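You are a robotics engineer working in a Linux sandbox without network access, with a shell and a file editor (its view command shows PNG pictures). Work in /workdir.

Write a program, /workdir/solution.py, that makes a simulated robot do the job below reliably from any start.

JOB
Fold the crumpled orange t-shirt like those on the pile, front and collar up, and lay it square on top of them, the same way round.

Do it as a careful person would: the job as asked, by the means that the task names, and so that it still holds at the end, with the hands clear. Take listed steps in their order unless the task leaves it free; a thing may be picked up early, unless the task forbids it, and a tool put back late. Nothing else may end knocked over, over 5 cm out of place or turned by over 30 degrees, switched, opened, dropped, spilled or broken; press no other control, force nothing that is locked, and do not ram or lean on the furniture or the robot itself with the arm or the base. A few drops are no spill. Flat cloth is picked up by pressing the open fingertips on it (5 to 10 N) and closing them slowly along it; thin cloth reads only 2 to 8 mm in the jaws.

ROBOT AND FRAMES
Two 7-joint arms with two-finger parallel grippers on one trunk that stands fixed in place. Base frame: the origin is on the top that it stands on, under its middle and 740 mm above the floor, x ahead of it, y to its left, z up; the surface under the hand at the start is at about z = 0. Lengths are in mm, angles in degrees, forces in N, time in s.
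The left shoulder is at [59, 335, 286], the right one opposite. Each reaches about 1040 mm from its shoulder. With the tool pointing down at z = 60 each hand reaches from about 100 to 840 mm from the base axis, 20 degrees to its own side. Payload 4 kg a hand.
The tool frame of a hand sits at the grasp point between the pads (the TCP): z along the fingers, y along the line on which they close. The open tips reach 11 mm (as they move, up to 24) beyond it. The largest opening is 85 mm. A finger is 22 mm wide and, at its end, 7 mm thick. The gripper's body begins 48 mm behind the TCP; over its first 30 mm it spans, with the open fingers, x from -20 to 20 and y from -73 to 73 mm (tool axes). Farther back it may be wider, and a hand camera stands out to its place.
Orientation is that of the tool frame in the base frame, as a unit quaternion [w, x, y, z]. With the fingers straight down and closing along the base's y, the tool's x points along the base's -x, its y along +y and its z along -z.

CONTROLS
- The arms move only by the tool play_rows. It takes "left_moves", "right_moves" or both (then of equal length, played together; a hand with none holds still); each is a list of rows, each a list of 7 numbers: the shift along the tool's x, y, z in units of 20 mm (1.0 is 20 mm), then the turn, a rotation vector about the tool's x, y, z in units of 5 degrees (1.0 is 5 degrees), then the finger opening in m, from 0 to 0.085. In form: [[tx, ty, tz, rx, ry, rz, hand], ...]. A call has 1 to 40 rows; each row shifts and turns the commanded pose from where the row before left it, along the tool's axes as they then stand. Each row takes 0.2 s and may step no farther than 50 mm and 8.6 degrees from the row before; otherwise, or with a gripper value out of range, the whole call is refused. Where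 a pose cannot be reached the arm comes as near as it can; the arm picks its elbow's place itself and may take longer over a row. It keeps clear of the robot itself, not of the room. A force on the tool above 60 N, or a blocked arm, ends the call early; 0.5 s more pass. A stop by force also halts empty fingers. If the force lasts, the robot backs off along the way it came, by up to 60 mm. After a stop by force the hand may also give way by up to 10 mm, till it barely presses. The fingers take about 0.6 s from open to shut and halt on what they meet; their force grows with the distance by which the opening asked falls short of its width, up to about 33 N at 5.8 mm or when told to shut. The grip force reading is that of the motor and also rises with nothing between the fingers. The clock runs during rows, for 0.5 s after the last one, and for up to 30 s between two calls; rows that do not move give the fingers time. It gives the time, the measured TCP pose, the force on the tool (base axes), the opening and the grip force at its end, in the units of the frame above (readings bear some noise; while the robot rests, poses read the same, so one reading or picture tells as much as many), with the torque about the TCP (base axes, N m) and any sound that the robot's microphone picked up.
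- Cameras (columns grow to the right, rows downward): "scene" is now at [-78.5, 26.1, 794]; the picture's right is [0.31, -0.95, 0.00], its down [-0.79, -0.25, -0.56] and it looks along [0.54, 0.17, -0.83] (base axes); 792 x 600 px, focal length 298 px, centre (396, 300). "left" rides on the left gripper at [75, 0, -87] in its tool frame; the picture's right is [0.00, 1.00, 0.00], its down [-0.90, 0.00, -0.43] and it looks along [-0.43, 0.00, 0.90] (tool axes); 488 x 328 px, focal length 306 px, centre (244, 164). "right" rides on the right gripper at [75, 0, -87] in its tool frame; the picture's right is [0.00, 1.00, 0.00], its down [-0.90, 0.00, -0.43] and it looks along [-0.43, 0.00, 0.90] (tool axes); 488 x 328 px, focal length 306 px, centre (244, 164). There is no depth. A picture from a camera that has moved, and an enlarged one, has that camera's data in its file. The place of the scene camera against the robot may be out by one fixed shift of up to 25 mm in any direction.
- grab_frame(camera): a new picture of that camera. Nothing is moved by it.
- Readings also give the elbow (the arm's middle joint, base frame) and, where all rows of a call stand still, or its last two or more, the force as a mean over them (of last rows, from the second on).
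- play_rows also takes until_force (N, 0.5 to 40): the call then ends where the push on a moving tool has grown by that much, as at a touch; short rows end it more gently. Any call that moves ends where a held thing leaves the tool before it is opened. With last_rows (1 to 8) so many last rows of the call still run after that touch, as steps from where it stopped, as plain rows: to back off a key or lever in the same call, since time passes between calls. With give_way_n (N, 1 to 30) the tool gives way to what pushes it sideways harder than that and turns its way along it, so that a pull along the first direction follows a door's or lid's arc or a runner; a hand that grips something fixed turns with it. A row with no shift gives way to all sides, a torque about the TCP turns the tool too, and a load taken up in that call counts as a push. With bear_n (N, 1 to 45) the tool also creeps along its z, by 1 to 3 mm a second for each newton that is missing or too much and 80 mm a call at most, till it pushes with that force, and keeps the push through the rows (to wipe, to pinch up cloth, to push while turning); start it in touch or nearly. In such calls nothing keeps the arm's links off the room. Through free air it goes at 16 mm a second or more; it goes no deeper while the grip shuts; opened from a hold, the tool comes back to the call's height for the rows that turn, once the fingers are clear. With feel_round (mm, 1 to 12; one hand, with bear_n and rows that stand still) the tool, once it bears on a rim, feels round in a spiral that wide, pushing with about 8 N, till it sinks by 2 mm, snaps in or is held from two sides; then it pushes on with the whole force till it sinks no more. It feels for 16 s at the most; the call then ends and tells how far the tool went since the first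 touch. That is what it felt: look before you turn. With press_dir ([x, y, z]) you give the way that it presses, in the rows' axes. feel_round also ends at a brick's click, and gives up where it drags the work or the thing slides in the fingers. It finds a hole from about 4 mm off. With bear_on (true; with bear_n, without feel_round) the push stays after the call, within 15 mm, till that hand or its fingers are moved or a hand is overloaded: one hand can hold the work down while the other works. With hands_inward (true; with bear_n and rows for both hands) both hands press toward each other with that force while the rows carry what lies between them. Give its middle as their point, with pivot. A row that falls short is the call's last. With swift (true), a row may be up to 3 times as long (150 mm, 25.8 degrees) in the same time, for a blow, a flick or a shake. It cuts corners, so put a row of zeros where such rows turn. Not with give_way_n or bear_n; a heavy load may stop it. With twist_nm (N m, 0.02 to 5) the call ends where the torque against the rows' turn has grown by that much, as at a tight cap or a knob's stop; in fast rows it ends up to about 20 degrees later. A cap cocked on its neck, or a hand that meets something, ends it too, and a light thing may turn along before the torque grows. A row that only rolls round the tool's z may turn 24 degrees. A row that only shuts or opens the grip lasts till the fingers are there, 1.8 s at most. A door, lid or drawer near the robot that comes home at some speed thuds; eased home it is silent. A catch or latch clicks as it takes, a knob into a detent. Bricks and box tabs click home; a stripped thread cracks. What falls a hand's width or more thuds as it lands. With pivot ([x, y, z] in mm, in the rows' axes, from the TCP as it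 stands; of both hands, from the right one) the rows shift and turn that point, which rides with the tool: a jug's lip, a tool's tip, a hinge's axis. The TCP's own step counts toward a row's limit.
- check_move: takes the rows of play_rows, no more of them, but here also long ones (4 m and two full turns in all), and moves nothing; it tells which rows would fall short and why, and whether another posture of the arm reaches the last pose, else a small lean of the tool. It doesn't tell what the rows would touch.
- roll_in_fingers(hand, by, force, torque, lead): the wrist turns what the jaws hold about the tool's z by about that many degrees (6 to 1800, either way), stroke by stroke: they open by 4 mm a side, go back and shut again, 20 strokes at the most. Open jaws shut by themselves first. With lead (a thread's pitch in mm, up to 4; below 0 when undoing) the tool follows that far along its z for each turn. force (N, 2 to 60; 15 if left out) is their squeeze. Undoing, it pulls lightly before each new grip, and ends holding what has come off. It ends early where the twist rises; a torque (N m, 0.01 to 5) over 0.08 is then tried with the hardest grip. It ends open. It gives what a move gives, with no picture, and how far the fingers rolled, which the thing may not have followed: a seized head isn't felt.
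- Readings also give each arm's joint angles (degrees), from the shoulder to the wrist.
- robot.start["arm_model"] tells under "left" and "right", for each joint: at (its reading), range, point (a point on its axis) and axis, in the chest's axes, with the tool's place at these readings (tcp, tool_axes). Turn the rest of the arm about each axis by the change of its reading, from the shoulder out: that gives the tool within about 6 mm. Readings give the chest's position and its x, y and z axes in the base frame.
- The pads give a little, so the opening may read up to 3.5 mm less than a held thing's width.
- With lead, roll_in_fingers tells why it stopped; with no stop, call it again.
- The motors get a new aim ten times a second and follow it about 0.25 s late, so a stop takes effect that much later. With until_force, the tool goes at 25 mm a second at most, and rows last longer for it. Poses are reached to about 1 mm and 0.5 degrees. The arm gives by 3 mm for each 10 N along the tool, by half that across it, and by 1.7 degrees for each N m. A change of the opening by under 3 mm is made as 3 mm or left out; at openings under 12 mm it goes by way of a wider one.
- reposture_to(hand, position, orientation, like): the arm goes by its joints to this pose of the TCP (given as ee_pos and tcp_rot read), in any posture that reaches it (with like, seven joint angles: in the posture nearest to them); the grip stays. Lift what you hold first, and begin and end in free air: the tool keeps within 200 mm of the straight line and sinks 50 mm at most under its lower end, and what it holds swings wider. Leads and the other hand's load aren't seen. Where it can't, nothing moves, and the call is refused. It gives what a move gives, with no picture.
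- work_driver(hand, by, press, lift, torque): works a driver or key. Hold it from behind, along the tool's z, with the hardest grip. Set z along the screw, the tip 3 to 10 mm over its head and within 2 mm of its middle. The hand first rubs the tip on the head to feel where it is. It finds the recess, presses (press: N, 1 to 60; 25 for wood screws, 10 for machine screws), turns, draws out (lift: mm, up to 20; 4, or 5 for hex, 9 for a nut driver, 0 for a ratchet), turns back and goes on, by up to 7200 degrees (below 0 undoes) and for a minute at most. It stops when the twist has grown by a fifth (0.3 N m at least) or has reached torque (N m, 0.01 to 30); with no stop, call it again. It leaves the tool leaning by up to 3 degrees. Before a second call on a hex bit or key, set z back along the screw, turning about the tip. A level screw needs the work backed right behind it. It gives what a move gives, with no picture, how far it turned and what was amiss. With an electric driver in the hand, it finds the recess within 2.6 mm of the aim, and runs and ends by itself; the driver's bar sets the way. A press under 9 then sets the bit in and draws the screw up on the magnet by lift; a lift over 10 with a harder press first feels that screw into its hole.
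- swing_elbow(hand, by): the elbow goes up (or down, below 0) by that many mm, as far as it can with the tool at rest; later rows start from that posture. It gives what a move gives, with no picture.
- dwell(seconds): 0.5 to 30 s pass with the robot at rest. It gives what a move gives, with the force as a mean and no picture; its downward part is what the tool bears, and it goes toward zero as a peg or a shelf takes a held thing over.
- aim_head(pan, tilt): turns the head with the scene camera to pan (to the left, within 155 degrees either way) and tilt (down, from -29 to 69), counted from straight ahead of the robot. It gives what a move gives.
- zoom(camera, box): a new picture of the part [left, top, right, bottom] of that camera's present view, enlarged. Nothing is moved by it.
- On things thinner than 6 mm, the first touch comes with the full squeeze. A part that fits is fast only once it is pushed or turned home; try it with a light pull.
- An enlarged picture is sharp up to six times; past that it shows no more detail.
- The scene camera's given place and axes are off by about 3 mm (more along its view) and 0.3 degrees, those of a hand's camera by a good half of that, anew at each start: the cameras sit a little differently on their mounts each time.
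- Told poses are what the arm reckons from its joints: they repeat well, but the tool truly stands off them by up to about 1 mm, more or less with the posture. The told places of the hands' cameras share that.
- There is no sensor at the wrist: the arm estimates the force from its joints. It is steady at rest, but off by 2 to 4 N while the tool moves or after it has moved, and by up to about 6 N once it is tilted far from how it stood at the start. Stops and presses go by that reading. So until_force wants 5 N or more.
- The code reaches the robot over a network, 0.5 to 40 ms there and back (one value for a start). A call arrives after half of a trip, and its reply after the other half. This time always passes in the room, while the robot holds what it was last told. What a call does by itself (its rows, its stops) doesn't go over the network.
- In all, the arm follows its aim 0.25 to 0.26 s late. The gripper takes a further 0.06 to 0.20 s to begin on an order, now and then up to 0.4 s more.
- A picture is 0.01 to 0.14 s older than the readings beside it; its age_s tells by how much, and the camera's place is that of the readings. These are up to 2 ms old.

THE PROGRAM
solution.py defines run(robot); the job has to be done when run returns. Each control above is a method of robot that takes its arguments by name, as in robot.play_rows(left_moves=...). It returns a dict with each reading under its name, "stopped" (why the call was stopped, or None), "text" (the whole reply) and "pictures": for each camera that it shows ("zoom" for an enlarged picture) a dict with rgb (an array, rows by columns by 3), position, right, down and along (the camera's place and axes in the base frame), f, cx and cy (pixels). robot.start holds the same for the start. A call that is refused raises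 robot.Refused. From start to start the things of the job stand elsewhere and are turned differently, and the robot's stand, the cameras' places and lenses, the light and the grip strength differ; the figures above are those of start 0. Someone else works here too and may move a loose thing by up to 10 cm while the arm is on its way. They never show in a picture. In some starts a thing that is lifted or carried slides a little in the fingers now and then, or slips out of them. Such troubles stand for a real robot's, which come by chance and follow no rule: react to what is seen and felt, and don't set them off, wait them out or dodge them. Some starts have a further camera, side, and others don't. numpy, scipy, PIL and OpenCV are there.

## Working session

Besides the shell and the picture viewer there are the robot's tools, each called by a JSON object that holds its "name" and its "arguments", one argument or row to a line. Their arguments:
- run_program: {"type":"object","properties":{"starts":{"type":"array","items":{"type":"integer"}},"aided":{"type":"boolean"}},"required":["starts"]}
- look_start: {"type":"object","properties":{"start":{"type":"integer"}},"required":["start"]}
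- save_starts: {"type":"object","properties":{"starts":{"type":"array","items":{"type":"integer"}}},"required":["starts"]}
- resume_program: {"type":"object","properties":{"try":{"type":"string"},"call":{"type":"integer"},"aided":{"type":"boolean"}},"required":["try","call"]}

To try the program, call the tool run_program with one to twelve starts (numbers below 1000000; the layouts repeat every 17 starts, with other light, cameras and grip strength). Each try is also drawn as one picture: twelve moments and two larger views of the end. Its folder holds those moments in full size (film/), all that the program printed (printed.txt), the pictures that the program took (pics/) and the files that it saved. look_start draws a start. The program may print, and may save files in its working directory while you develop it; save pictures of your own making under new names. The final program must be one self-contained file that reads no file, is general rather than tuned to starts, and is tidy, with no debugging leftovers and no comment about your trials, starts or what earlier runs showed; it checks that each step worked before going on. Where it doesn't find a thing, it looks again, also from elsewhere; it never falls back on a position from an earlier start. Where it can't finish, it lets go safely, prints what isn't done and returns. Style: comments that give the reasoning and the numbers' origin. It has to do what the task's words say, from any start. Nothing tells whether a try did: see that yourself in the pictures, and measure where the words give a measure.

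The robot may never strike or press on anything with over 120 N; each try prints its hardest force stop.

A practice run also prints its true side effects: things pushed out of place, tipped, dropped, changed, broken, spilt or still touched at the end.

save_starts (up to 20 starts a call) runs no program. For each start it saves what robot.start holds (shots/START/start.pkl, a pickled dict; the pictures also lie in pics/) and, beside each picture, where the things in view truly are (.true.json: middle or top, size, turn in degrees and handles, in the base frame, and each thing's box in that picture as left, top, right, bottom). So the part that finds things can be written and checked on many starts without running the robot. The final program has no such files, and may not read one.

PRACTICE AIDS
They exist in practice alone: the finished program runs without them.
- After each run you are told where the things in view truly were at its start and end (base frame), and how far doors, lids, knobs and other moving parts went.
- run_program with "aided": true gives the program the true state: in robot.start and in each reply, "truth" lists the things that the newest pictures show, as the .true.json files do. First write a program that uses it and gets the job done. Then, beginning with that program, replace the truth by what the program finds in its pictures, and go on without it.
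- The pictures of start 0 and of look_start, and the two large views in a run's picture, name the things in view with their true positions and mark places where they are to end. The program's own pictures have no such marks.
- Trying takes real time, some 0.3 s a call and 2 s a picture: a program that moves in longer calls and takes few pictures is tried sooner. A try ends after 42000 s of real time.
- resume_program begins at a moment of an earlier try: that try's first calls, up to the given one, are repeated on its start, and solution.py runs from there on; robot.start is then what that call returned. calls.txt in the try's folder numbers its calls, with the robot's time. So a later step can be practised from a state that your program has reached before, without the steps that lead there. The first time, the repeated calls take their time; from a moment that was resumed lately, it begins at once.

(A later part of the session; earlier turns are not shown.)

```bash
cd /workdir/dev/src; cat a_geom.py b_arm.py c_robot.py
```

```text
"""Fold a crumpled t-shirt with two arms and lay it square on its pile.

Lengths are in mm and angles in degrees, in the robot's base frame.
"""
from contextlib import suppress

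import cv2
import numpy as np
from scipy import ndimage
from scipy.spatial.transform import Rotation

HANDS = ('left', 'right')
OTHER = {'left': 'right', 'right': 'left'}


class Trouble(Exception):
    """A step did not work; the caller lets go, looks again and starts over."""


# ---------------------------------------------------------------- geometry
# A frame is (x, y, turn) on the table.  A pose is seven numbers: the point
# between the fingertips (3), the bearing in which the hand camera stands out,
# the tilt of the fingers from straight down (a vector, 2) and the opening.

def unit(angle):
    return np.stack([np.cos(np.radians(angle)), np.sin(np.radians(angle))], -1)


def bearing(v):
    return np.degrees(np.arctan2(v[..., 1], v[..., 0]))


def wrap(angle, period=360):
    return (angle + period / 2) % period - period / 2


def length(v):
    return np.sqrt(dot(v, v))


def dot(a, b):
    return np.einsum('...i,...i->...', a, b)


def at(xy, z):
    xy = np.asarray(xy, float)
    return np.concatenate([xy, np.broadcast_to(z, xy.shape[:-1])[..., None]], -1)


def turned(v, angle):
    v, (c, s) = np.asarray(v, float), np.moveaxis(unit(angle), -1, 0)
    return np.stack([c * v[..., 0] - s * v[..., 1], s * v[..., 0] + c * v[..., 1]], -1)


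def to_world(frame, xy):
    return frame[..., :2] + turned(xy, frame[..., 2])


def to_local(frame, xy):
    return turned(xy - frame[..., :2], -frame[..., 2])


def pose(xy, z, camera, tilt=(0, 0), opening=0):
    return np.array([*xy, z, camera, *tilt, opening], float)


def placed(frame, local):
    """Poses given in a frame, as poses in the base frame."""
    xy = to_world(frame, local[..., :2])
    out = np.array(np.broadcast_to(local, xy.shape[:-1] + (7,)))
    out[..., :2], out[..., 4:6] = xy, turned(local[..., 4:6], frame[..., 2])
    out[..., 3] += frame[..., 2]
    return out


def changed(old, shift=(0, 0), z=None, opening=None):
    new = old.copy()
    new[:2] += shift
    new[2] = old[2] if z is None else z
    new[6] = old[6] if opening is None else opening
    return new


def grid(*axes):
    return np.stack(np.meshgrid(*axes, indexing='ij'), -1).reshape(-1, len(axes)).astype(float)


def border(corners, step):
    """Points along a closed polygon, at most `step` apart."""
    corners = np.asarray(corners, float)
    return np.concatenate([np.linspace(a, b, int(length(b - a) // step) + 1, endpoint=False)
                           for a, b in zip(corners, np.roll(corners, -1, 0))])


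def box(half_x, y0, y1):
    return np.array([(-half_x, y0), (half_x, y0), (half_x, y1), (-half_x, y1)], float)


# --------------------------------------------------------------- arm model
# Shoulders and link lengths are those of the robot's arm model.  Each arm is
# kept in an upright plane, elbow up, and is wrapped in balls for clearance.
SHOULDER = {'left': np.array([60., 330, 286]), 'right': np.array([60., -330, 286])}
UPPER_ARM, FOREARM, WRIST_TO_TCP = 421, 314, 310
CAMERA_AT = np.array([75., 0, -87])
BALLS = np.array([50, 50, 50, 48, 48, 48, 46, 45, 40, 26, 26, 28, 28], float)
STRAY = np.array([7, 14, 20, 14, 7] + [0] * 8)     # the elbow does not quite keep to that plane
ELBOW, WRIST = 2, 5            # the numbers of their balls
POSTS = ((60, 330, 50, 330), (60, -330, 50, 330), (0, 0, 42, 200), (-40, 0, 40, 900))  # x, y, radius, top
SHELF_HEIGHT, SHELF_DEPTH = 775, 195   # room left for what hangs on a wall above the work
LIMIT = 9                      # each term of the strain reaches this at its hard limit


def tip_length(opening):
    """The fingertips swing forward as they close: 11 mm past the TCP open, 24 mm shut."""
    return np.interp(opening, [20, 40, 60, 85], [24, 22.8, 19, 11])


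def tool_axes(poses):
    tilt = np.radians(poses[..., 4:6])
    size = length(tilt)
    z = at(tilt * np.sinc(size / np.pi)[..., None], -np.cos(size))
    level = at(unit(poses[..., 3]), 0)
    x = level - (dot(level, z) / (1 + np.cos(size)))[..., None] * (z - [0, 0, 1])
    return x, np.cross(z, x), z


def tool_frame(poses):
    """TCP and rotation matrix of poses."""
    x, y, z = tool_axes(poses)
    return poses[..., :3] - tip_length(poses[..., 6:]) * z, np.stack([x, y, z], -1)


def heading(hand, point):
    return bearing(point[..., :2] - SHOULDER[hand][:2])


def around(hand, angle, radius):
    return SHOULDER[hand][:2] + unit(angle) * np.asarray(radius)[..., None]


def excess(value, easy, hard):
    """0 up to the easy value, LIMIT at the hard one, and steep beyond that."""
    share = np.maximum((value - easy) / (hard - easy), 0)
    return LIMIT * (share ** 2 + 10 * np.maximum(share - 1, 0))


def posture(hand, poses):
    """Balls round the arm, strain on its joints, and the direction of its forearm with its three bends."""
    x, y, z = tool_axes(poses)
    tcp = poses[..., :3] - tip_length(poses[..., 6:]) * z
    wrist = tcp - WRIST_TO_TCP * z
    line = wrist - SHOULDER[hand]
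    reach, radius = length(line), length(line[..., :2]) + 1e-6
    cosine = (UPPER_ARM ** 2 + reach ** 2 - FOREARM ** 2) / (2 * UPPER_ARM * reach)
    rise = np.arctan2(line[..., 2], radius) + np.arccos(np.clip(cosine, -1, 1))
    upper = at(line[..., :2] * (np.cos(rise) / radius)[..., None], np.sin(rise))
    elbow = SHOULDER[hand] + UPPER_ARM * upper
    fore = (wrist - elbow) / length(wrist - elbow)[..., None]
    bends = np.degrees([np.pi / 2 - rise, np.arccos(np.clip(dot(upper, fore), -1, 1)),
                        np.arccos(np.clip(dot(fore, z), -1, 1))])
    roll = np.degrees(np.arctan2(dot(fore, y), dot(fore, x)))
    # The joint ranges allow a reach of 243 to 735, a wrist bend of 117 and a
    # roll of 175.  A straight wrist, or one above the shoulder, is singular, and
    # an upper arm that leans back does not follow when the hand swings round.
    strain = (excess(reach, 700, 730) + excess(reach, 292, 258) + excess(radius, 140, 70) + excess(bends[0], 10, -15)
              + excess(bends[2], 102, 115) + excess(bends[2], 25, 0) + excess(abs(roll), 150, 175)
              + excess(z[..., 2] - fore[..., 2], -.1, .3))
    spread = (18 + poses[..., 6:] / 3) * y
    balls = np.stack([elbow - 280 * upper, elbow - 140 * upper, elbow, elbow + 105 * fore, elbow + 210 * fore, wrist,
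                      tcp - 225 * z, tcp - 150 * z, tcp - 95 * z, tcp - 50 * z + spread, tcp - 50 * z - spread,
                      tcp - 100 * z + 72 * x + 22 * y, tcp - 100 * z + 72 * x - 22 * y], -2)
    return balls, strain, (fore, bends)


def joint_angles(hand, goal):
    """The seven joints' angles at a pose, with the arm in its upright plane."""
    balls, _, (fore, (shoulder, elbow, wrist)) = posture(hand, goal)
    x, y, z = tool_axes(goal)
    turn, sign = heading(hand, balls[WRIST]), -1 if hand == 'left' else 1
    normal = at(unit(turn + 90), 0)
    twist, roll = np.degrees(np.arctan2([z @ normal, fore @ y], [z @ np.cross(normal, fore), fore @ x]))
    return np.array([sign * turn, shoulder, 0, elbow, -sign * twist, wrist, sign * roll])


def strain_of(hand, poses, walls):
    """Balls and strain of poses, counting the walls, the table and the robot's own posts."""
    balls, strain, _ = posture(hand, poses)
    height = balls[..., 2]
    gap = height - BALLS + 15                       # the table is the best known of them
    for normal, offset in walls:
        to_wall = offset - balls[..., :2] @ normal - BALLS - STRAY
        to_shelf = np.maximum(to_wall - SHELF_DEPTH, SHELF_HEIGHT - height - BALLS) + 20
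        gap = np.minimum(gap, np.minimum(to_wall, to_shelf))
    for x, y, radius, top in POSTS:
        first = WRIST + 1 if y == SHOULDER[hand][1] else 0
        to_post = length(at(balls[..., :2] - (x, y), np.maximum(height - top, 0))) - BALLS - radius
        gap[..., first:] = np.minimum(gap, to_post)[..., first:]
    return balls, strain + excess(gap.min(-1), 50, 5)


def crowding(balls, others):
    """Strain from the nearness of the two arms."""
    balls, others, radii = (part.astype(np.float32) for part in (balls, others, BALLS + STRAY))
    square = (dot(balls, balls)[..., :, None] + dot(others, others)[..., None, :]
              - 2 * balls @ np.swapaxes(others, -1, -2))
    gap = np.sqrt(np.maximum(square, 0)) - (radii[:, None] + radii)
    return excess(gap.reshape(*gap.shape[:-2], -1).min(-1), 45, 5)


def with_tilts(poses, tilts):
    out = np.array(np.broadcast_to(poses[..., None, :], poses.shape[:-1] + (tilts.shape[-2], 7)))
    out[..., 4:6] += tilts
    return out


def eased(hand, poses, walls, keep, over=None):
    """Each pose with the `keep` extra tilts that suit the arm best; their balls and their strain.

    Fingers that are to pinch come down from the poses `over` these.  They may tip
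    only about the line on which they close, so that both still meet the table.
    """
    if over is not None:
        amounts = np.array([0, 7, -7, 14, -14, 22, -22])
        tilts, price = amounts[:, None] * unit(poses[..., 3:4]), (amounts / 14) ** 2
    else:
        amounts = np.array([(0, 0), (15, 0), (30, 0), (45, 0), (58, 0), (-15, 0), (-30, 0),
                            (0, 18), (0, -18), (30, 25), (30, -25)])
        tilts, price = turned(amounts, heading(hand, poses)[..., None]), (length(amounts) / 40) ** 2
    options = with_tilts(poses, tilts)
    balls, strain = strain_of(hand, options, walls)
    if over is not None:
        strain = np.maximum(strain, strain_of(hand, with_tilts(over, tilts), walls)[1])
    best = (*np.indices(strain.shape[:-1] + (keep,))[:-1], np.argsort(strain + price)[..., :keep])
    return options[best], balls[best], (strain + price)[best]


TILTS = np.array(sorted((t for t in grid(*[np.arange(-64, 65, 8)] * 2) if length(t) < 66), key=length))
TILT_CHANGE = (length(TILTS[:, None] - TILTS) / 16) ** 2


def relieved(tracks, walls, still, exact):
    """Tilt the hands along their tracks so that the arms reach and keep clear.

    The tilts are chosen for a whole track at once (dynamic programming), one arm
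    after the other.  Returns the tracks and the worst strain left on them.
    """
    tracks, moving = dict(tracks), [h for h in HANDS if h not in still]
    options = {h: with_tilts(tracks[h], TILTS) for h in moving}
    fits = {h: strain_of(h, options[h], walls) for h in moving}
    for turn, hand in enumerate(moving + moving[:-1]):
        balls, strain = fits[hand]
        if turn or len(moving) == 1:
            strain = strain + crowding(balls, posture(OTHER[hand], tracks[OTHER[hand]])[0][:, None])
        cost = strain + (length(TILTS) / 40) ** 2
        cost[0, 1:] = 1e9
        cost[-1, 1:] += 1e9 * exact
        total, came = cost[0], []
        for row in cost[1:]:
            through = total + TILT_CHANGE
            came.append(through.argmin(1))
            total = through.min(1) + row
        choice = [total.argmin()]
        for back in came[::-1]:
            choice.insert(0, back[choice[0]])
        tilt = TILTS[choice]
        tilt[1:-1] = (tilt[:-2] + 2 * tilt[1:-1] + tilt[2:]) / 4
        tracks[hand] = options[hand][:, 0].copy()
        tracks[hand][:, 4:6] += tilt
    fits = {h: strain_of(h, tracks[h], walls) for h in HANDS}
    strain = np.maximum(np.max([fits[h][1] for h in moving], 0), crowding(fits['left'][0], fits['right'][0]))
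    return tracks, strain[1:].max() - max(strain[0] - LIMIT / 2, 0)   # a way out of a tight spot is allowed


def paced(tracks, step, turn=8.):
    """Resample both tracks so that no row shifts by more than `step` or turns by more than `turn`."""
    effort = 1e-6
    for track in tracks.values():
        tcp, axes = tool_frame(track)
        angle = np.degrees(Rotation.from_matrix(np.swapaxes(axes[:-1], 1, 2) @ axes[1:]).magnitude())
        effort = np.maximum(effort, np.maximum(length(np.diff(tcp, axis=0)) / step, angle / turn))
    clock = np.r_[0, np.cumsum(effort)]
    times = np.linspace(0, clock[-1], int(clock[-1]) + 2)
    return {h: np.stack([np.interp(times, clock, column) for column in track.T], 1) for h, track in tracks.items()}


# ------------------------------------------------------------------ motion
CLEAR = 95        # fingertip height for travel: above the pile, the heap and a low basket
OPEN = 85


def lookout(hand, angle, radius, z, lean):
    """An open hand that points and looks away from its shoulder."""
    return pose(around(hand, angle, radius), z, angle, unit(angle) * lean, OPEN)


class Arms:
    """Moves the two hands through poses and checks that they got there."""

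    def __init__(self, robot):
        self.robot, self.walls, self.pose = robot, [], {}
        self.reading = robot.start
        for hand in HANDS:
            opening = self.reading[hand + '_opening']
            self.pose[hand] = pose((0, 0), 0, 0, opening=min(opening, OPEN) if opening > 15 else 0)
        self.take(robot.start)

    def measured(self, hand):
        w, x, y, z = self.reading[hand + '_tcp_rot']
        return np.array(self.reading[hand + '_ee_pos'], float), Rotation.from_quat([x, y, z, w]).as_matrix()

    def take(self, reply):
        """Note a reply; the poses then are the measured ones."""
        self.reading = reply
        for hand in HANDS:
            tcp, axes = self.measured(hand)
            x, z, opening = axes[:, 0], axes[:, 2], self.pose[hand][6]
            level = x + x[2] / (1 - z[2]) * (z - [0, 0, 1])
            tip = tcp + tip_length(opening) * z
            camera = heading(hand, tip) + wrap(bearing(level) - heading(hand, tip))
            tilt = unit(bearing(z)) * np.degrees(np.arccos(min(-z[2], 1)))
            self.pose[hand] = pose(tip[:2], tip[2], camera, tilt, opening)

    def play(self, tracks, **options):
        """Play poses, one to a row."""
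        for first in range(0, len(next(iter(tracks.values()))), 40):
            moves = {}
            for hand, track in tracks.items():
                track = np.array(track[first:first + 40])
                tcp, axes = (np.concatenate([[now], rest]) for now, rest in zip(self.measured(hand), tool_frame(track)))
                back = np.swapaxes(axes[:-1], 1, 2)
                shift = (back @ np.diff(tcp, axis=0)[..., None])[..., 0]
                turn = Rotation.from_matrix(back @ axes[1:]).as_rotvec(degrees=True)
                moves[hand + '_moves'] = np.c_[shift / 20, turn / 5, np.clip(track[:, 6], 0, OPEN) / 1000].tolist()
                self.pose[hand] = track[-1]
            aims = dict(self.pose)
            try:
                self.take(self.robot.play_rows(**moves, **options))
            except self.robot.Refused as refusal:
                self.take(self.reading)
                raise Trouble(f'a move was refused: {refusal}')
            if options:
                return bool(self.reading['stopped'])
            if self.reading['stopped'] or any(length(aims[h][:3] - self.pose[h][:3]) > 15 for h in tracks):
                raise Trouble(f"a move ended early: {self.reading['stopped'] or 'a hand fell short'}")

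    def plan(self, ways, step, exact=False):
        """Rows through the given poses, and their worst strain."""
        count = len(next(iter(ways.values())))
        tracks = {h: np.array([self.pose[h], *ways.get(h, [self.pose[h]] * count)]) for h in HANDS}
        for hand, track in tracks.items():
            # The camera's bearing is counted from the arm's heading, so that the
            # wrist never rolls through its stop.
            course = np.unwrap(heading(hand, track), period=360)
            track[:, 3] = course + wrap(track[:, 3] - course)
        tracks, strain = relieved(paced(tracks, 45, 12), self.walls, [h for h in HANDS if h not in ways], exact)
        return {h: track[1:] for h, track in paced(tracks, step).items() if h in ways}, strain

    def move(self, ways, step=46, **options):
        """Go through poses; the openings change evenly on the way."""
        tracks, strain = self.plan(ways, step)
        if strain > 2 * LIMIT:
            raise Trouble('the arms cannot follow a move')
        return self.play(tracks, **options)

    def swing(self, hand, goal, pull=0):
        """A way for an empty hand: up and round its own shoulder, drawn in by the share `pull` on the way."""
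        start = changed(self.pose[hand], z=max(self.pose[hand][2], CLEAR - 5))
        share = np.linspace(0, 1, 7)
        course = np.array([heading(hand, p) for p in (start, goal)])
        radius = np.array([length(p[:2] - SHOULDER[hand][:2]) for p in (start, goal)])
        way = np.linspace(start, goal, 7)
        angle = np.interp(share, (0, 1), course)
        way[:, :2] = around(hand, angle, np.interp(share, (0, 1), radius) * (1 - pull * np.sin(np.pi * share)))
        way[:, 3] = angle + np.interp(share, (0, 1), wrap([start[3], goal[3]] - course))
        way[:, 2] += 250 * max(pull, 0) * np.sin(np.pi * share)
        return list(way)

    def travel(self, goals, detour=True):
        """Bring empty hands to poses, if need be one after the other or by a detour."""
        self.level_elbows()
        best = None
        for pull, first in [(p, f) for f in (None, *goals) for p in (0, .25, -.2)]:
            ways = {h: self.swing(h, goal, pull) for h, goal in goals.items()}
            if first:
                ways = {h: way + way[-1:] * 7 if h == first else way[:1] * 7 + way for h, way in ways.items()}
            tracks, strain = self.plan(ways, 46, exact=True)
            if best is None or strain < best[1] - 1:
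                best = tracks, strain
            if strain < LIMIT / 2:
                break
        if best[1] > LIMIT and detour:
            self.travel({h: lookout(h, 0, 370, 300, 10) for h in HANDS}, False)
            return self.travel(goals, False)
        if best[1] > 2 * LIMIT:
            raise Trouble('no free way for the hands')
        count = len(next(iter(best[0].values())))
        for rows in np.array_split(np.arange(count), count // 18 + 1):
            self.play({h: track[rows] for h, track in best[0].items()})
            self.level_elbows()

    def straighten(self, hand, goal):
        """Go to a pose by the joints, ending with the arm in its upright plane."""
        tcp, axes = tool_frame(goal)
        x, y, z, w = Rotation.from_matrix(axes).as_quat()
        try:
            self.take(self.robot.reposture_to(hand=hand, position=tcp.tolist(), orientation=np.array([w, x, y, z]).tolist(),
                                              like=joint_angles(hand, goal).tolist()))
        except self.robot.Refused as refusal:
            raise Trouble(f'an arm could not be straightened: {refusal}')

    def level_elbows(self):
        """An elbow lags whenever its hand swings round, and the lags would add up; bring it back into its plane."""
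        for hand in HANDS:
            off = length(self.reading[hand + '_elbow'] - posture(hand, self.pose[hand])[0][ELBOW])
            if off > 40 or abs(self.reading[hand + '_joint angles'][2]) > 35:
                with suppress(Trouble):            # too near the other arm: it is done at the next stop
                    self.straighten(hand, self.pose[hand])

    def holds(self, hand):
        """Shut and empty, the jaws read 0; the thinnest tuft of cloth keeps them 0.3 mm apart."""
        return self.reading[hand + '_opening'] > .15
```

```bash
cd /workdir/dev/src; cat d_view.py e_room.py g_shirt.py
```

```text
# ------------------------------------------------------------------- views
# All seeing is done with the hand cameras, whose places are known best.  Their
# pictures are mapped onto a plan of the table: row = y, column = x.
CELL, PLAN_ORIGIN, PLAN_SIZE = 2., np.array([-600., -1200]), (900, 1200)
# Picture axes in the tool frame: right, down, along.
CAMERA_AXES = np.array([[0, 1, 0], [-.9017, 0, -.4323], [-.4323, 0, .9017]])
FIELD = np.array([.77, .51])       # slopes of the picture's edges, less a small margin


def cells_to_mm(cells):
    return PLAN_ORIGIN + CELL * np.asarray(cells, float)


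def look_up(plan, xy):
    """Values of a plan at points; those outside it get the value at its rim."""
    column, row = np.moveaxis(np.clip(np.rint((xy - PLAN_ORIGIN) / CELL), 0, np.array(PLAN_SIZE) - 1).astype(int), -1, 0)
    return plan[row, column]


def filled(polygon):
    plan = np.zeros(PLAN_SIZE[::-1], np.uint8)
    return cv2.fillPoly(plan, [np.rint((polygon - PLAN_ORIGIN) / CELL).astype(np.int32)], 1) > 0


def distance_to(mask):
    return CELL * np.minimum(cv2.distanceTransform((~mask).astype(np.uint8), cv2.DIST_L2, 5), 1000)


def opened(mask, width):
    """A mask without its parts that are narrower than this."""
    return cv2.morphologyEx(mask.astype(np.uint8), cv2.MORPH_OPEN, np.ones([int(width / CELL) | 1] * 2)) > 0


def outlines(mask, least):
    """Outer outlines of the patches of at least this area, largest first."""
    found = cv2.findContours(mask.astype(np.uint8), cv2.RETR_EXTERNAL, cv2.CHAIN_APPROX_NONE)[0]
    found = sorted(found, key=cv2.contourArea, reverse=True)
    return [cells_to_mm(c[:, 0]) for c in found if cv2.contourArea(c) * CELL ** 2 >= least]


def area(outline):
    return cv2.contourArea(outline.astype(np.float32))


def covering(hand, poses):
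    """Centres and radii of balls that cover an arm; the first seven are its upper arm."""
    balls = posture(hand, poses)[0]
    chain = np.concatenate([np.broadcast_to(SHOULDER[hand], balls[..., :1, :].shape), balls[..., :9, :]], -2)
    _, y, z = tool_axes(poses)
    links = [chain[..., i // 2, :] / 2 + chain[..., (i + 1) // 2, :] / 2 for i in range(19)]
    fingers = [poses[..., :3] - back * z + side * (poses[..., 6:] / 2 + 5) * y for back in (8, 30, 52) for side in (-1, 1)]
    return np.concatenate([np.stack(links + fingers, -2), balls[..., 9:, :]], -2), np.array([62] * 19 + [18] * 6 + [38] * 4)


def blocked(eye, rays, centres, radii):
    """Which lines of sight meet a ball."""
    centres = centres - eye[..., None, :]
    grazing = np.sqrt(np.maximum(dot(centres, centres) - radii ** 2, 0))
    return (rays / length(rays)[..., None] @ np.swapaxes(centres, -1, -2) > grazing[..., None, :]).any(-1)


def unhidden(hand, poses, eye, axes, rays):
    """Which lines of sight of a hand's camera miss its fingers, its arm and the robot's posts."""
    slopes = rays @ np.swapaxes(axes, -1, -2)
    across, down = np.moveaxis(slopes[..., :2] / np.maximum(slopes[..., 2:], 1e-3), -1, 0)
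    # The fingers rise from the lower edge of the picture; their tips are 125 mm from the lens.
    opening = poses[..., 6:]
    beside = abs(across) - opening / 2 / 125 + .01
    hidden = (down > .125 - (OPEN - opening) / 1200) & (beside > 0) & (beside < .08 + down)
    posts = np.array([(x, y, z, radius + 12) for x, y, radius, top in POSTS for z in range(0, top, 35)], float)
    centres, radii = covering(hand, poses)
    return ~(hidden | blocked(eye, rays, posts[:, :3], posts[:, 3]) | blocked(eye, rays, centres[..., :7, :], radii[:7]))


def sights(hand, poses, points):
    """The camera's place at these poses, its rays to the points, and which of them it shows."""
    tcp, tool = tool_frame(poses)
    eye, axes = tcp + tool @ CAMERA_AT, CAMERA_AXES @ np.swapaxes(tool, -1, -2)
    rays = points - eye[..., None, :]
    slopes = rays @ np.swapaxes(axes, -1, -2)
    return eye, rays, (abs(slopes[..., :2]) < FIELD * slopes[..., 2:]).all(-1) & unhidden(hand, poses, eye, axes, rays)


def vantages(hand, centre):
    """Poses all over the hand's reach from which its camera looks at a point of the table."""
    turn, radius, z, roll = grid((-75, -45, -22, 0, 22, 45, 75), range(200, 701, 70), range(250, 571, 80), range(-135, 136, 45)).T
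    course = np.clip(heading(hand, centre) + turn, *{'left': (-70, 115), 'right': (-115, 70)}[hand])    # in front of the posts
    poses = np.c_[around(hand, course, radius), z, course + roll, np.zeros((len(z), 2)), np.full(len(z), OPEN)]
    for _ in range(3):
        tcp, tool = tool_frame(poses)
        eye = tcp + tool @ CAMERA_AT
        away = centre - eye[:, :2]
        # The camera looks 26 degrees toward the fingers; the free part of its picture is 5 degrees above that.
        poses[:, 4:6] = unit(bearing(away)) * np.degrees(np.arctan2(length(away), eye[:, 2]))[:, None] + 21 * unit(poses[:, 3])
    return poses[length(poses[:, 4:6]) < 62]


class View:
    """A picture of a hand camera, without the parts that show the robot itself."""

    def __init__(self, picture, hand, poses):
        self.eye, self.focal = np.array(picture['position'], float), picture['f']
        self.axes = np.array([picture[k] for k in ('right', 'down', 'along')], float)
        # Pixel indices name pixel centres, half a pixel in from the picture's own coordinates.
        self.centre = np.array([picture['cx'], picture['cy']]) - .5
        self.colour = cv2.GaussianBlur(picture['rgb'].astype(np.float32), (0, 0), .8) + 1
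        height, width = self.colour.shape[:2]
        rays = at(grid(range(2, width, 4), range(2, height, 4)) - self.centre, self.focal) @ self.axes
        clear = (unhidden(hand, poses[hand], self.eye, self.axes, rays)
                 & ~blocked(self.eye, rays, *covering(OTHER[hand], poses[OTHER[hand]])))
        clear = clear.reshape(len(range(2, width, 4)), -1).T
        self.valid = cv2.resize(clear.astype(np.float32), (width, height)) > .9
        red, green, blue = np.moveaxis(self.colour, -1, 0)
        # Ratios of the channels hold in light and shade, but not from one light or camera to the next.  The
        # cloth has 27 to 45 % as much blue as red and the table 2.2 times that, so the limit is set between them.
        warm = self.valid & (red > 25) & (green > .42 * red) & (green < .9 * red)
        sure = (blue / red)[warm & (blue < .48 * red)]
        self.orange = warm & (blue < red * (min(1.45 * np.median(sure), .61) if len(sure) > 600 else .48))

    def plan(self, image, height=0):
        """An image of this view on the plan, taken to lie at that height; 0 where it is not seen."""
        steps = np.stack([(CELL, 0, 0), (0, CELL, 0), at(PLAN_ORIGIN, height) - self.eye], 1)
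        lens = np.array([[self.focal, 0, self.centre[0]], [0, self.focal, self.centre[1]], [0, 0, 1]])
        return cv2.warpPerspective(image.astype(np.float32), lens @ self.axes @ steps, PLAN_SIZE,
                                   flags=cv2.INTER_LINEAR | cv2.WARP_INVERSE_MAP)

    def sample(self, image, points):
        """Values of an image at points in the room, and whether the view shows these."""
        slopes = (points - self.eye) @ self.axes.T
        where = (self.centre + self.focal * slopes[:, :2] / np.maximum(slopes[:, 2:], 1)).astype(np.float32)[None]
        values, shown = (cv2.remap(i.astype(np.float32), where, None, cv2.INTER_LINEAR)[0] for i in (image, self.valid))
        return values, shown > .99

    def ground(self):
        """The point of the table's plane behind each pixel."""
        rays = at(np.moveaxis(np.indices(self.valid.shape)[::-1], 0, -1) - self.centre, self.focal) @ self.axes
        return self.eye[:2] - rays[..., :2] * self.eye[2] / np.minimum(rays[..., 2:], -1)

    def shirt(self):
        """The orange cloth with its print and the blur round its edge."""
        return ndimage.maximum_filter(ndimage.binary_fill_holes(self.orange), 19)

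    def seen(self, height=0):
        return self.plan(self.valid, height) > .99


# -------------------------------------------------------------------- room

def blend(views, image_of, height=0):
    """Mean of an image over the views on the plan, and where any of them sees."""
    total, count = 0, 0
    for view in views:
        seen = view.seen(height)
        total, count = total + (view.plan(image_of(view), height).T * seen.T).T, count + seen
    return (total.T / np.maximum(count, 1).T).T, count > 0


def find_table(views):
    """The table's four edges as (outward normal, offset), and those of them that are walls.

    An edge lies in the table's plane, so it falls on the same line in all views,
    and it is darker on its outer side: the floor, or the shadow in the seam to a
    wall.  Beyond a seam it gets bright again, and that tells the walls.
    """
    slope, count = 0, 0
    for view in views:
        shade = cv2.GaussianBlur(view.plan(np.log(view.colour.sum(-1))), (0, 0), 1.5)
        seen = cv2.erode(view.seen().astype(np.uint8), np.ones((11, 11)))
        slope, count = slope + np.stack(np.gradient(shade)[::-1], -1) * seen[..., None], count + seen
    darker = -slope / np.maximum(count, 1)[..., None] / CELL
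    rows, columns = np.nonzero(length(darker) > .008)       # 0.8 % a mm: above stains and soft shadows
    points, normals = cells_to_mm(np.c_[columns, rows]), bearing(darker[rows, columns])
    feet = np.array(POSTS, float)[:3, :2]

    def line(angle):
        offsets = points[abs(wrap(normals - angle)) < 12] @ unit(angle)
        votes, bins = np.histogram(offsets, np.arange((feet @ unit(angle)).max() + 35, 1500, 4))
        votes = np.convolve(votes, (1, 2, 1), 'same')
        return votes.max(), bins[votes.argmax()] + 2

    turn = max(np.arange(0, 90, .5), key=lambda a: sum(line(a + side)[0] for side in (0, 90, 180, 270)))
    edges = [(unit(turn + side), line(turn + side)[1]) for side in (0, 90, 180, 270)]
    corners = np.array([n * d + m * e for (n, d), (m, e) in zip(edges, edges[1:] + edges[:1])])
    light, seen = blend(views, lambda view: view.colour.sum(-1))
    walls = []
    for (normal, offset), a, b in zip(edges, np.roll(corners, 1, 0), corners):
        spots = np.linspace(a, b, 60)[:, None] + np.array([4, 8, 12, 60])[:, None] * normal
        values = look_up(light, spots)[look_up(seen, spots).all(1)]
        if len(values) > 10 and np.median(values[:, :3].min(1) / values[:, 3]) < .85:
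            walls.append((normal, offset + 8))
    return corners, walls


def rectangle(outline, near):
    """Frame at the centre of the least rectangle round an outline, turned least from `near`; its size."""
    centre, _, angle = cv2.minAreaRect(outline.astype(np.float32))
    frame = np.array([*centre, near + wrap(angle - near, 90)])
    return frame, np.ptp(to_local(frame, outline), axis=0)


class Pile:
    """The folded shirts: a frame at their middle with y toward the collar, their size and height."""

    def __init__(self, frame, size, top):
        self.frame, self.size, self.top = frame, size, top
        self.body = size - (4, 12)       # what to fold to: folds spread a little, and the collar's points stand out

    def local(self, margin=0):
        half = self.size / 2 + margin
        return box(half[0], -half[1], half[1])

    def outline(self, margin=0):
        return to_world(self.frame, self.local(margin))


class Room:
    """The table, its walls, and what stands on it apart from the orange shirt."""

    def __init__(self, views):
        self.corners, self.walls = find_table(views)
        self.top = filled(self.corners)
        self.to_edge = distance_to(~self.top) - distance_to(self.top)
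        # What the survey could not see counts as taken, except right round the robot's own posts.
        self.things = np.zeros_like(self.top)
        posts = np.any([filled(box(105, -105, 105) + (x, y)) for x, y, _, _ in POSTS[:3]], 0)
        self.blind = opened(self.top & ~np.any([view.seen() for view in views], 0) & ~posts, 50)
        self.note(views)

    def tint(self, view):
        """Colour of each pixel as against the bare table's, whatever the light and the camera's cast."""
        tint = np.log(view.colour[..., ::2] / view.colour[..., 1:2])
        on_table = look_up(self.top, view.ground()) & view.valid & ~view.orange
        if on_table.sum() < 2000:
            return np.zeros_like(tint)
        light = view.colour.sum(-1)
        return tint - np.median(tint[on_table & (light >= np.median(light[on_table]))], 0)

    def foreign(self, views, height):
        """Where the views show something that is not the table, and where the shirt does not hide that.

        The table's own tint varies by 0.05; a pale blue basket differs from it by 0.2.
        """
        other = blend(views, lambda view: (length(self.tint(view)) > .13) & ~view.shirt(), height)[0]
        shown = blend(views, lambda view: ~view.shirt(), height)[0]
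        return opened((other > shown / 2) & (shown > .3) & (self.to_edge > 12), 14), shown > .3

    def note(self, views):
        """Bring the plan of the things up to date where these views see."""
        foreign, shown = self.foreign(views, 20)
        self.things = opened(np.where(shown, foreign, self.things), 14)
        self.outlines = [cv2.convexHull(o.astype(np.float32))[:, 0].astype(float) for o in outlines(self.things, 2500)]
        self.to_things = distance_to(np.any([self.blind] + [filled(o) for o in self.outlines], 0))

    def cramp(self, cloth):
        """How tight it is for cloth to lie at these points."""
        to_posts = np.min([length(cloth - (x, y)) - radius for x, y, radius, _ in POSTS[:3]], 0)
        return (excess(look_up(self.to_edge, cloth).min(-1), 45, -5) + excess(to_posts.min(-1), 45, 5)
                + excess(look_up(self.to_things, cloth).min(-1), 70, 15))

    def pile_outline(self):
        """The thing whose size is most like that of a shirt folded in thirds and in half."""
        misfits = [abs(np.log(np.sort(rectangle(o, 0)[1]) / (.58 * 2 * HEM, NECK[1] / 2))).max() for o in self.outlines]
        return self.outlines[np.argmin(misfits)] if misfits and min(misfits) < .25 else None

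    def measure_pile(self, view, near, top):
        """The top shirt of the pile, from a view that shows all four sides; None if it does not."""
        tint = view.plan(self.tint(view), top - 6)        # its rounded rim lies a little below its top
        seen = view.seen(top - 6)
        known = filled(near) & seen & (length(tint) > .13)
        if known.sum() * CELL ** 2 < 5000:
            return None
        colour = np.median(tint[known], 0)
        same = opened(seen & (length(tint - colour) < length(colour) / 2) & (self.to_edge > 0), 6)
        found = [o for o in outlines(same, 15000) if length(o.mean(0) - near.mean(0)) < 200]
        if not found or np.mean(look_up(distance_to(~seen), found[0]) < 6) > .15:       # a whole side is 22 %
            return None
        frame, size = rectangle(found[0], 0)
        if size[0] > size[1]:
            frame, size = rectangle(found[0], frame[2] + 90)
        # A print sits on the chest, and that lies toward the fold, away from the collar.
        printed = (distance_to(~filled(found[0])) > 8) & ~same
        if printed.sum() * CELL ** 2 < 300:
            return None
        if to_local(frame, cells_to_mm(np.argwhere(printed)[:, ::-1])).mean(0)[1] > 0:
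            frame[2] = wrap(frame[2] + 180)
        return Pile(frame, size + 10, top)                # the rim's last 5 mm are lost in its shadow


# ------------------------------------------------------------------- shirt
HALF_OUTLINE = np.array([(0, 0), (HEM, 0), ARMPIT, SLEEVE, SEAM, NECK, NAPE], float)
BODY = border(np.r_[HALF_OUTLINE, HALF_OUTLINE[-2:0:-1] * (-1, 1)], 12)
BODY = BODY[(BODY[:, 1] < ARMPIT[1] - 25) | (abs(BODY[:, 0]) < 100)]     # the sleeves lie differently each time
DISC = np.array([spot for spot in grid(*[range(-48, 49, 6)] * 2) if length(spot) < 50])


class Shirt:
    """The orange shirt as seen from above.  Where views overlap, the earlier one counts."""

    def __init__(self, views, room, height):
        self.views = views
        cloth = seen = np.zeros(PLAN_SIZE[::-1], bool)
        for view in views:
            cloth, seen = np.where(seen, cloth, view.plan(view.orange, height) > .5), seen | view.seen(height)
        cloth &= seen & (room.to_edge > -100)
        found = outlines(~opened(~cloth, 6), 3000)
        self.found = bool(found)
        if not found:
            return
        self.trace(found[0])
        inside = filled(found[0])
        self.whole = look_up(distance_to(~seen), self.outline).min() > 6
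        self.to_print = distance_to(~cloth & inside)
        self.print = cells_to_mm(np.argwhere(opened(inside & seen & ~cloth, 8))[:, ::-1])
        self.shows_print = len(self.print) * CELL ** 2 > 700

    def trace(self, line):
        """Note the outline, anticlockwise and with a point every 2 mm, and its corners and notches."""
        self.depth = distance_to(~filled(line)) - distance_to(filled(line))       # negative outside the cloth
        line = line[::-1] if cv2.contourArea(line.astype(np.float32), True) < 0 else line
        line = ndimage.gaussian_filter1d(line, 1.5, axis=0, mode='wrap')
        along = np.cumsum(length(line - np.roll(line, 1, 0)))
        line = self.outline = np.stack([np.interp(np.arange(0, along[-1], CELL), along, c, period=along[-1]) for c in line.T], 1)
        bend = wrap(bearing(np.roll(line, -18, 0) - line) - bearing(line - np.roll(line, 18, 0)))
        self.corners, self.notches = (np.flatnonzero((b > 45) & (b == ndimage.maximum_filter1d(b, 41, mode='wrap')))
                                      for b in (bend, -bend))

    def inward(self, point):
        """The bearing into the cloth from a point of its outline."""
        return bearing(DISC[look_up(self.depth, point + DISC) > 0].mean(0))

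    def farthest(self, point):
        return self.outline[np.argmax(length(self.outline - point))]

    def neighbours(self, frame):
        """Two tips to hold next, after a lay by two others that ended on the x axis of this frame.

        The shirt falls open when it hangs from two neighbours among its sleeves and hem corners.
        """
        line, count = self.outline, len(self.outline)
        x, y = to_local(frame, line).T
        ends = {way: line[np.argmax(-way * x - y)] for way in (1, -1)}      # reached along the outline either way
        free = self.corners[y[self.corners] > 90]
        # A free sleeve has a corner within 110 mm of its armpit's notch; on the hem's side there is none so near.
        cuffs = [(way * (corner - notch) % count * CELL, notch, way)
                 for notch in self.notches[y[self.notches] > 70] for corner in free for way in (1, -1)]
        if not cuffs or min(cuffs)[0] > 110:
            lowest = line[max(free, key=y.__getitem__, default=np.argmax(y))]
            return lowest, min(ends.values(), key=lambda end: abs(length(end - lowest) - 2 * HEM))
        _, notch, way = min(cuffs)
        along = way * (free - notch) % count * CELL
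        cuff = line[free[np.argmax(along * (along < 170))]]                 # the cuff's upper corner
        # The end that was held beyond its shoulder is the other sleeve if it is far off, or else the neck.
        if length(ends[way] - cuff) > 320:
            return cuff, ends[way]
        return cuff, next((tip for tip in line[free[np.argsort(-along)]] if length(tip - cuff) > 220), ends[-way])

    def edge(self, frame, axis, sign, where):
        """How far the cloth reaches along an axis of a frame, in a finger's width round `where` on the other axis."""
        local = to_local(frame, self.outline)
        off = abs(local[:, 1 - axis] - where)
        return np.max(sign * local[off < off.min() + 5, axis])

    def side_grips(self, frame, side, sleeve_hand):
        """Grips on one side of the flat shirt: on the sleeve's tip and on the hem's corner."""
        x, y = to_local(frame, self.outline).T
        sleeve = y[np.argmax(side * x + y / 2)] - 14
        return take_side(side, sleeve_hand, *[(self.edge(frame, 0, side, y), y) for y in (sleeve, 14)])

    def hem(self):
        """The hem's frame and half width if it lies open: a straight edge of its length between square corners."""
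        line, count, corners = self.outline, len(self.outline), self.corners
        best = None, 1
        for a, b in ((a, b) for a in corners for b in corners if 1.55 * HEM < length(line[b] - line[a]) < 2.15 * HEM):
            frame = np.array([*(line[a] + line[b]) / 2, bearing(line[b] - line[a])])
            local = to_local(frame, np.roll(line, -a, 0))
            end = (b - a) % count
            sides = local[-np.arange(20, 70)] - local[0], local[(end + np.arange(20, 70)) % count] - local[end]
            misfit = max(abs(local[:end, 1]).max() / 30, abs(wrap(bearing(np.concatenate(sides)) - 90)).max() / 30)
            if misfit < best[1]:
                best = (frame, local[end, 0]), misfit
        return best[0]

    def fit(self, points, frame):
        """The frame near the given one in which these points lie best on the outline, and their misfit.

        The misfit leaves out the worst twentieth of them: a turned-up corner does not count.
        """
        for step in (16, 8, 4, 2, 1):
            frames = frame + grid(*[range(-2, 3)] * 3) * (step, step, step / 4)
            frame = frames[np.minimum(abs(look_up(self.depth, to_world(frames[:, None], points))), 25).mean(-1).argmin()]
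        return frame, np.percentile(abs(look_up(self.depth, to_world(frame, points))), 95)

    def squared(self, near):
        """Frame and size of the rectangle that the shirt fills, and by how much its outline strays from that.

        Each side lies where the outline runs along it for the most part.
        """
        frame = rectangle(self.outline, near)[0]
        for _ in range(3):
            local = to_local(frame, self.outline)
            sides = np.r_[local.T, -local.T] / np.tile(np.ptp(local, axis=0), 2)[:, None]
            sides = [local[(sides.argmax(0) == i) & (abs(sides[1 - i % 2]) < .4)] for i in range(4)]
            if min(map(len, sides)) < 10:
                return frame, np.ptp(local, axis=0), np.inf
            reach = np.array([np.median(side[:, i % 2]) for i, side in enumerate(sides)])
            slant = np.mean([np.polyfit(side[:, 1], side[:, 0], 1)[0] for side in sides[::2]])
            frame = moved(frame, *(reach[:2] + reach[2:]) / 2, -np.degrees(slant))
        size = reach[:2] - reach[2:]
        return frame, size, abs((abs(to_local(frame, self.outline)) - size / 2).max(1)).max()
```

```bash
cd /workdir/dev/src; cat f_plan.py
```

```text
# ----------------------------------------------------------------- strokes
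# The shirt's right half, lying flat: x from its middle, y from its hem.  These
# are the measures of the small t-shirt, taken from pictures of it laid out.
HEM, ARMPIT, SLEEVE, SEAM, NECK, NAPE = 160, (161, 252), (205, 360), (130, 392), (50, 428), (0, 413)

# A stroke gives each hand that takes part a list of poses in some frame, as a
# rule a grip and then the way along which the cloth is led.
SPARE = 11         # the outer finger comes down this far outside the cloth's edge
THIN, THICK = 39, 51   # openings for a few layers and for the whole folded shirt
AJAR = 13          # down to this opening the fingers close slowly; by then the cloth has risen between them


def grip(edge, inward, opening=THIN, lean=2):
    """The pose of a pinch on an edge: its inner finger stays, its outer one sweeps the edge in.

    On a stack the fingers lean, so that the outer one is on the table while the
    inner one is on top of the cloth.
    """
    along = unit(inward)
    return pose(np.asarray(edge) + along * (opening - SPARE), max(2.5, .45 * lean), inward + 90, along * lean, opening)


def inward_of(grips):
    """A grip's direction into the cloth and its lean; it always leans that way a little."""
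    along = unit(grips[..., 3] - 90)
    lean = dot(grips[..., 4:6], along)
    return along * np.sign(lean)[..., None], abs(lean)


def over(grips):
    """Where the open hand waits above a grip."""
    poses = grips.copy()
    poses[..., :3] += at(-inward_of(grips)[0] * grips[..., 6:] / 2, CLEAR)
    return poses


def way(points, inward=90, tilt=(0, 0)):
    return [pose(p[:2], p[2], inward + 90, tilt) for p in points]


def arc(start, end, height, inward, count):
    """Half an ellipse from one point over to another."""
    angles = np.linspace(0, np.pi, count + 1)[1:, None]
    start, end = np.asarray(start, float), np.asarray(end, float)
    return way(start + (end - start) * (1 - np.cos(angles)) / 2 + np.sin(angles) * [0, 0, height], inward)


def pair(side):
    """Each hand with the sign of its x, given that of the left one."""
    return ('left', side), ('right', -side)


def drag(hand):
    """Hang the shirt from one point and draw it down along -y: its lowest point trails."""
    return {hand: way([(0, 440, 496), (0, 220, 255), (0, 0, 12)])}


def spread(side, span):
    """Hang it from two tips and draw it down along -y, so that it falls open behind the hands."""
    return {h: way([(s * span / 2, 400, 400), (s * span / 2, 200, 200), (s * span / 2, 0, 11)], 90 + 90 * s)
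            for h, s in pair(side)}


def take_hem(side, half=HEM, edges=(0, 0)):
    """Grips on the hem's corners; `edges` tells where its edge lies at either hand."""
    return {h: [grip((s * (half - 10), y), 90)] for (h, s), y in zip(pair(side), edges)}


def lay_by_hem(side):
    """The collar touches first; the hands travel the shirt's length, or a pleat would be left across it."""
    return {h: way([(s * (HEM - 12), y, z) for y, z in ((447, 426), (242, 216), (47, 24), (22, 9))]) for h, s in pair(side)}


def take_side(side, sleeve_hand, sleeve=(SLEEVE[0], SLEEVE[1] - 14), hem=(HEM, 14)):
    return {h: [grip((side * x, y), 90 + 90 * side)] for h, (x, y) in ((sleeve_hand, sleeve), (OTHER[sleeve_hand], hem))}


def fold_side(grips, side, half_width, count=2):
    """Fold one side in by its sleeve and its hem corner; the bend takes up 8 mm of cloth.

    The sleeve is let go higher up, since the other one may lie there already.
    """
    stroke = {}
    for hand, (first,) in grips.items():
        end = side * (2 * half_width + 8) - first[0]
        stroke[hand] = [first, *arc(first[:3], (end, first[1], 24 if first[1] > ARMPIT[1] else 11), .45 * abs(end - first[0]), 90 + 90 * side, count)]
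    return stroke


def tow(side, half_span, distance):
    """Draw the strip nearer by its hem."""
    grips = {h: grip((s * half_span, 0), 90, lean=4) for h, s in pair(side)}
    return {h: [g, *way([(g[0], g[1] - distance, 9)])] for h, g in grips.items()}


def fold_in_half(side, half_span, edges=(412, 412), count=2):
    """Take the strip by its shoulders and bring them over to the hem."""
    stroke = {}
    for (hand, s), edge in zip(pair(side), edges):
        first = grip((s * half_span, edge), -90, lean=6)
        x = s * (half_span + 3)                    # a little wider keeps the collar edge taut
        stroke[hand] = [first, *arc((x, first[1], 16), (x, 38, 26), 150, -90, count)]
    return stroke


def take_packet(side, half_span, size):
    """Take the folded shirt (frame at its middle, y to the collar) by its collar end and let it hang."""
    return {h: [grip((s * half_span, size / 2), -90, THICK, 9),
                *way([(s * half_span, size / 2 - 60, 76), (s * half_span, size / 2 - 150, size + 20)], -90)]
            for h, s in pair(side)}


def lay_packet(side, half_span, size, top):
    """Set its fold down, then swing its collar end down round it: nothing slides on what lies below."""
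    hang = size - (THICK - SPARE)
    steps = ((0, hang + 60), (0, hang + 12), (25, hang - 3), (.5 * hang, .79 * hang), (.87 * hang, .42 * hang), (hang + 10, 24))
    return {h: way([(s * half_span, y - size / 2 - 12, top + z) for y, z in steps], -90, (0, -15)) for h, s in pair(side)}


def put(frame, stroke):
    """A stroke in a frame, or in each of many frames."""
    return {h: placed(np.asarray(frame)[..., None, :], np.array(poses)) for h, poses in stroke.items()}


def slant(poses):
    """How far the line from the right hand to the left one is turned from lying square across the robot."""
    return wrap(bearing(np.subtract(poses['left'], poses['right'])) - 90)


def joined(first, second):
    """One stroke after another.  Two hands turn with the line between them, so that the cloth is not wrung."""
    stroke = {}
    for hand in first:
        old = np.array(first[hand])
        new = np.array(np.broadcast_to(second[hand], old.shape[:-2] + second[hand].shape[-2:]))
        if len(first) == 2:
            turn = slant(second) - slant(first)[..., -1:]
        else:
            turn = heading(hand, new) - heading(hand, old)[..., -1:]
        new[..., 3] = old[..., -1:, 3] + turn
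        stroke[hand] = np.concatenate([old, new], -2)
    return stroke


def moved(frames, x, y, turn=0):
    return np.concatenate([to_world(frames, np.array([x, y], float)), frames[..., 2:] + turn], -1)


def sideways(frames, end):
    """The shirt's own frame after it was spread by one side, with its hem toward this end of the x axis."""
    return moved(frames, end * 180, HEM - 28, end * 90)


def rate(room, stroke, keep=7):
    """Strain of a stroke with the best tilts and each camera on its better side; and the stroke so done.

    For many frames at once, only the strains are given.
    """
    fits = {}
    for hand, poses in stroke.items():
        both = np.stack([poses, poses + [0, 0, 0, 180, 0, 0, 0]], -3)
        grips = int(poses[..., 0, 6].max() > 0)
        # Rather than roll the wrist near its stop, a hand twists the tuft that it holds.
        roll = both[..., 3] - heading(hand, both)
        roll += wrap(roll[..., :1]) - roll[..., :1]
        twist = np.clip(np.clip(roll, -135, 135) - roll, -50, 50) * (np.arange(roll.shape[-1]) >= grips)
        both[..., 3] += twist
        if len(stroke) == 2:
            # A camera that stands out toward a near hand needs both hands to lean apart.
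            across = (stroke[OTHER[hand]] - poses)[..., None, :, :2]
            facing = (dot(unit(both[..., 3]), across) > .7 * length(across)) & (length(across) < 220)
            both[..., 4:6] += 10 * facing[..., None] * unit(both[..., 3])
        first = both[..., :grips, :]
        parts = [eased(hand, first, room.walls, keep, over(first)), eased(hand, both[..., grips:, :], room.walls, keep)]
        options, balls, strain = (np.concatenate(p, axis) for p, axis in zip(zip(*parts), (-3, -4, -2)))
        middle = np.concatenate([over(first), both[..., grips:, :]], -2)[..., :2]       # the open gripper is 146 mm wide
        near = excess(look_up(room.to_things, middle), 95, 62) + excess(look_up(room.to_edge, both[..., :2]), 45, 10)
        extra = excess(abs(roll + twist), 160, 185) + (twist / 45) ** 2 + near * (both[..., 2] < 40)
        options[..., grips:, :, :] = both[..., grips:, None, :]      # along the way, the tilts are chosen when it is played
        fits[hand] = options, balls, strain + extra[..., None]
    hands = [h for h in HANDS if h in stroke]
    # The axes are: frames, first camera's side, second one's, poses, first tilt, second tilt.
    total = fits[hands[0]][2][..., :, None, :, :, None]
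    if len(hands) == 2:
        total = total + fits['right'][2][..., None, :, :, None, :] + crowding(
            fits['left'][1][..., :, None, :, :, None, :, :], fits['right'][1][..., None, :, :, None, :, :, :])
    each = total.min((-1, -2))
    whole = (each.max(-1) + each.mean(-1)) / 2
    if whole.ndim > 2:
        return whole.min((-1, -2)), None
    sides = np.unravel_index(whole.argmin(), whole.shape)
    tilts = np.array([np.unravel_index(t.argmin(), t.shape) for t in total[sides]]).T
    return whole.min(), {h: fits[h][0][side, np.arange(len(tilt)), tilt] for h, side, tilt in zip(hands, sides, tilts)}


def least(room, *strokes, keep=1):
    return np.min([rate(room, stroke, keep)[0] for stroke in strokes], 0)


def patch(half_widths):
    """Points that cover a shape given as (y, half width) pairs."""
    rows, widths = np.array(half_widths, float).T
    rows_at = np.unique(np.r_[rows, np.arange(rows[0], rows[-1], 60)])
    return np.array([(share * np.interp(y, rows, widths), y) for y in rows_at for share in np.linspace(-1, 1, 7)])


def best_frame(room, cloth, costs):
    """The frame on the table in which the cloth has room and the strokes strain the arms least."""
    def ranked(frames, keep):
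        total = room.cramp(to_world(frames[:, None], cloth))
        for cost, count in zip([None, *costs], np.geomspace(keep, keep / 10, len(costs) + 1)):
            total = total + (cost(frames) if cost else 0)
            order = np.argsort(total)[:int(count)]
            frames, total = frames[order], total[order]
        return frames, total

    spots = grid(np.arange(0, 900, 35), np.arange(-800, 800, 35))
    spots = spots[(look_up(room.to_edge, spots) > 0)
                  & (np.max([length(spots - SHOULDER[h][:2]) for h in HANDS], 0) < 1000)]
    frames = np.array([(*spot, turn) for spot in spots for turn in range(0, 360, 10)], float)
    frames, total = ranked(frames[room.cramp(to_world(frames[:, None], cloth)) < 2 * LIMIT], 4000)
    if not len(frames):
        raise Trouble('there is no room on the table')
    frames, total = ranked((frames[:4, None] + grid((-14, 0, 14), (-14, 0, 14), (-4, 0, 4))).reshape(-1, 3), 1000)
    return frames[0], total[0]


DRAGGED = patch(((-25, 40), (250, 125), (480, 100)))
SPREAD = patch(((-30, 240), (200, 230), (365, 170)))
FLAT = patch(((0, HEM), (250, HEM + 10), (360, SLEEVE[0]), (NECK[1], 60)))
STRIP = patch(((0, 92), (NECK[1], 92)))
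TOWS = (0, 70, 140, 210)


class Layout:
    """Where on the table each step is done."""

    def __init__(self, room, pile):
        self.room, self.pile = room, pile
        _, self.shift, self.side = min(((*self.pile_place(pile, side), side) for side in (-1, 1)), key=lambda found: found[0])
        # Folding in half turns the collar end round, so the hands' sides swap between the two frames.
        self.flat = best_frame(room, FLAT, [
            lambda f: least(room, put(f, lay_by_hem(-self.side))),
            lambda f: self.side_fold(f, 1),
            lambda f: self.side_fold(f, -1),
            self.last_steps])[0]
        self.drags = {h: best_frame(room, DRAGGED, [
            lambda f: least(room, put(f, drag(h))),
            lambda f: least(room, put(f, {h: [grip((0, -20), 90)], OTHER[h]: [grip((0, 470), -90)]})),
            lambda f: least(room, put(f, {OTHER[h]: [grip((0, 280), -90)]}))])[0] for h in HANDS}
        self.spread, _, self.spread_side = min(((*best_frame(room, SPREAD, [
            lambda f: least(room, put(f, spread(side, 440))),
            lambda f: least(room, put(moved(f, 0, 340, 180), take_hem(-side))),
            lambda f: least(room, *[put(sideways(f, end), take_hem(s)) for end in (1, -1) for s in (1, -1)]),
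            *[lambda f, h=h, s=s: least(room, put(f, {h: [grip((s * 90, 330), -90 - s * 35)],
                                                      OTHER[h]: [grip((-s * 220, 0), 90 - s * 55)]}))
              for h, s in pair(side)]]), side) for side in (-1, 1)), key=lambda found: found[1])
        self.planned_cramp = self.cramp()

    def cramp(self):
        places = (self.flat, FLAT), (self.spread, SPREAD), *[(frame, DRAGGED) for frame in self.drags.values()]
        return sum(self.room.cramp(to_world(frame, shape)) for frame, shape in places)

    def outdated(self):
        """Whether something has come to stand in the way since."""
        return self.cramp() > self.planned_cramp + LIMIT

    def onto_pile(self, side, frame):
        return put(frame, lay_packet(side, self.pile.body[0] / 2 - 22, self.pile.body[1], self.pile.top))

    def pile_place(self, pile, side):
        """The least strain of laying the shirt on the pile, and how far the pile must slide along its axes for that."""
        shifts = np.array([(0, 0)] + [unit(a) * d for a in (0, 90, 180, 270) for d in range(40, 321, 40)])
        frames = np.array([moved(pile.frame, *shift) for shift in shifts])
        cost = 6 * (length(shifts) > 0) + length(shifts) / 80 + least(self.room, self.onto_pile(side, frames), keep=4)
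        cost += excess(look_up(self.room.to_edge, to_world(frames[:, None], pile.local())).min(-1), 20, -5)
        return cost.min(), shifts[cost.argmin()]

    def side_fold(self, frames, side):
        return least(self.room, *[put(frames, fold_side(take_side(side, h), side, self.pile.body[0] / 2)) for h in HANDS])

    def finishing(self, frames, distance):
        """Strain of the last steps if the strip is first towed this far."""
        half, size = self.pile.body[0] / 2, self.pile.body[1]
        towed = moved(frames, 0, -distance)
        carry = joined(put(moved(towed, 0, size / 2, 180), take_packet(self.side, half - 22, size)),
                       self.onto_pile(self.side, moved(self.pile.frame, *self.shift)))
        carry = {h: poses[..., [0, 2, 3, -1], :] for h, poses in carry.items()}
        cost = least(self.room, put(towed, fold_in_half(-self.side, half - 16)), keep=4) + least(self.room, carry, keep=4)
        if distance:
            cost = cost + 2 + least(self.room, put(frames, tow(-self.side, half - 20, distance)), keep=4)
        return cost + self.room.cramp(to_world(towed[..., None, :], STRIP))

    def last_steps(self, frames):
        return np.min([self.finishing(frames, distance) for distance in TOWS], 0)

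    def handy(self, frame):
        """Whether a flat shirt can be folded where it lies about as well as in the planned place."""
        frames = np.array([frame, self.flat])
        here, planned = self.side_fold(frames, 1) + self.side_fold(frames, -1) + self.last_steps(frames)
        return here < planned + LIMIT / 2
```

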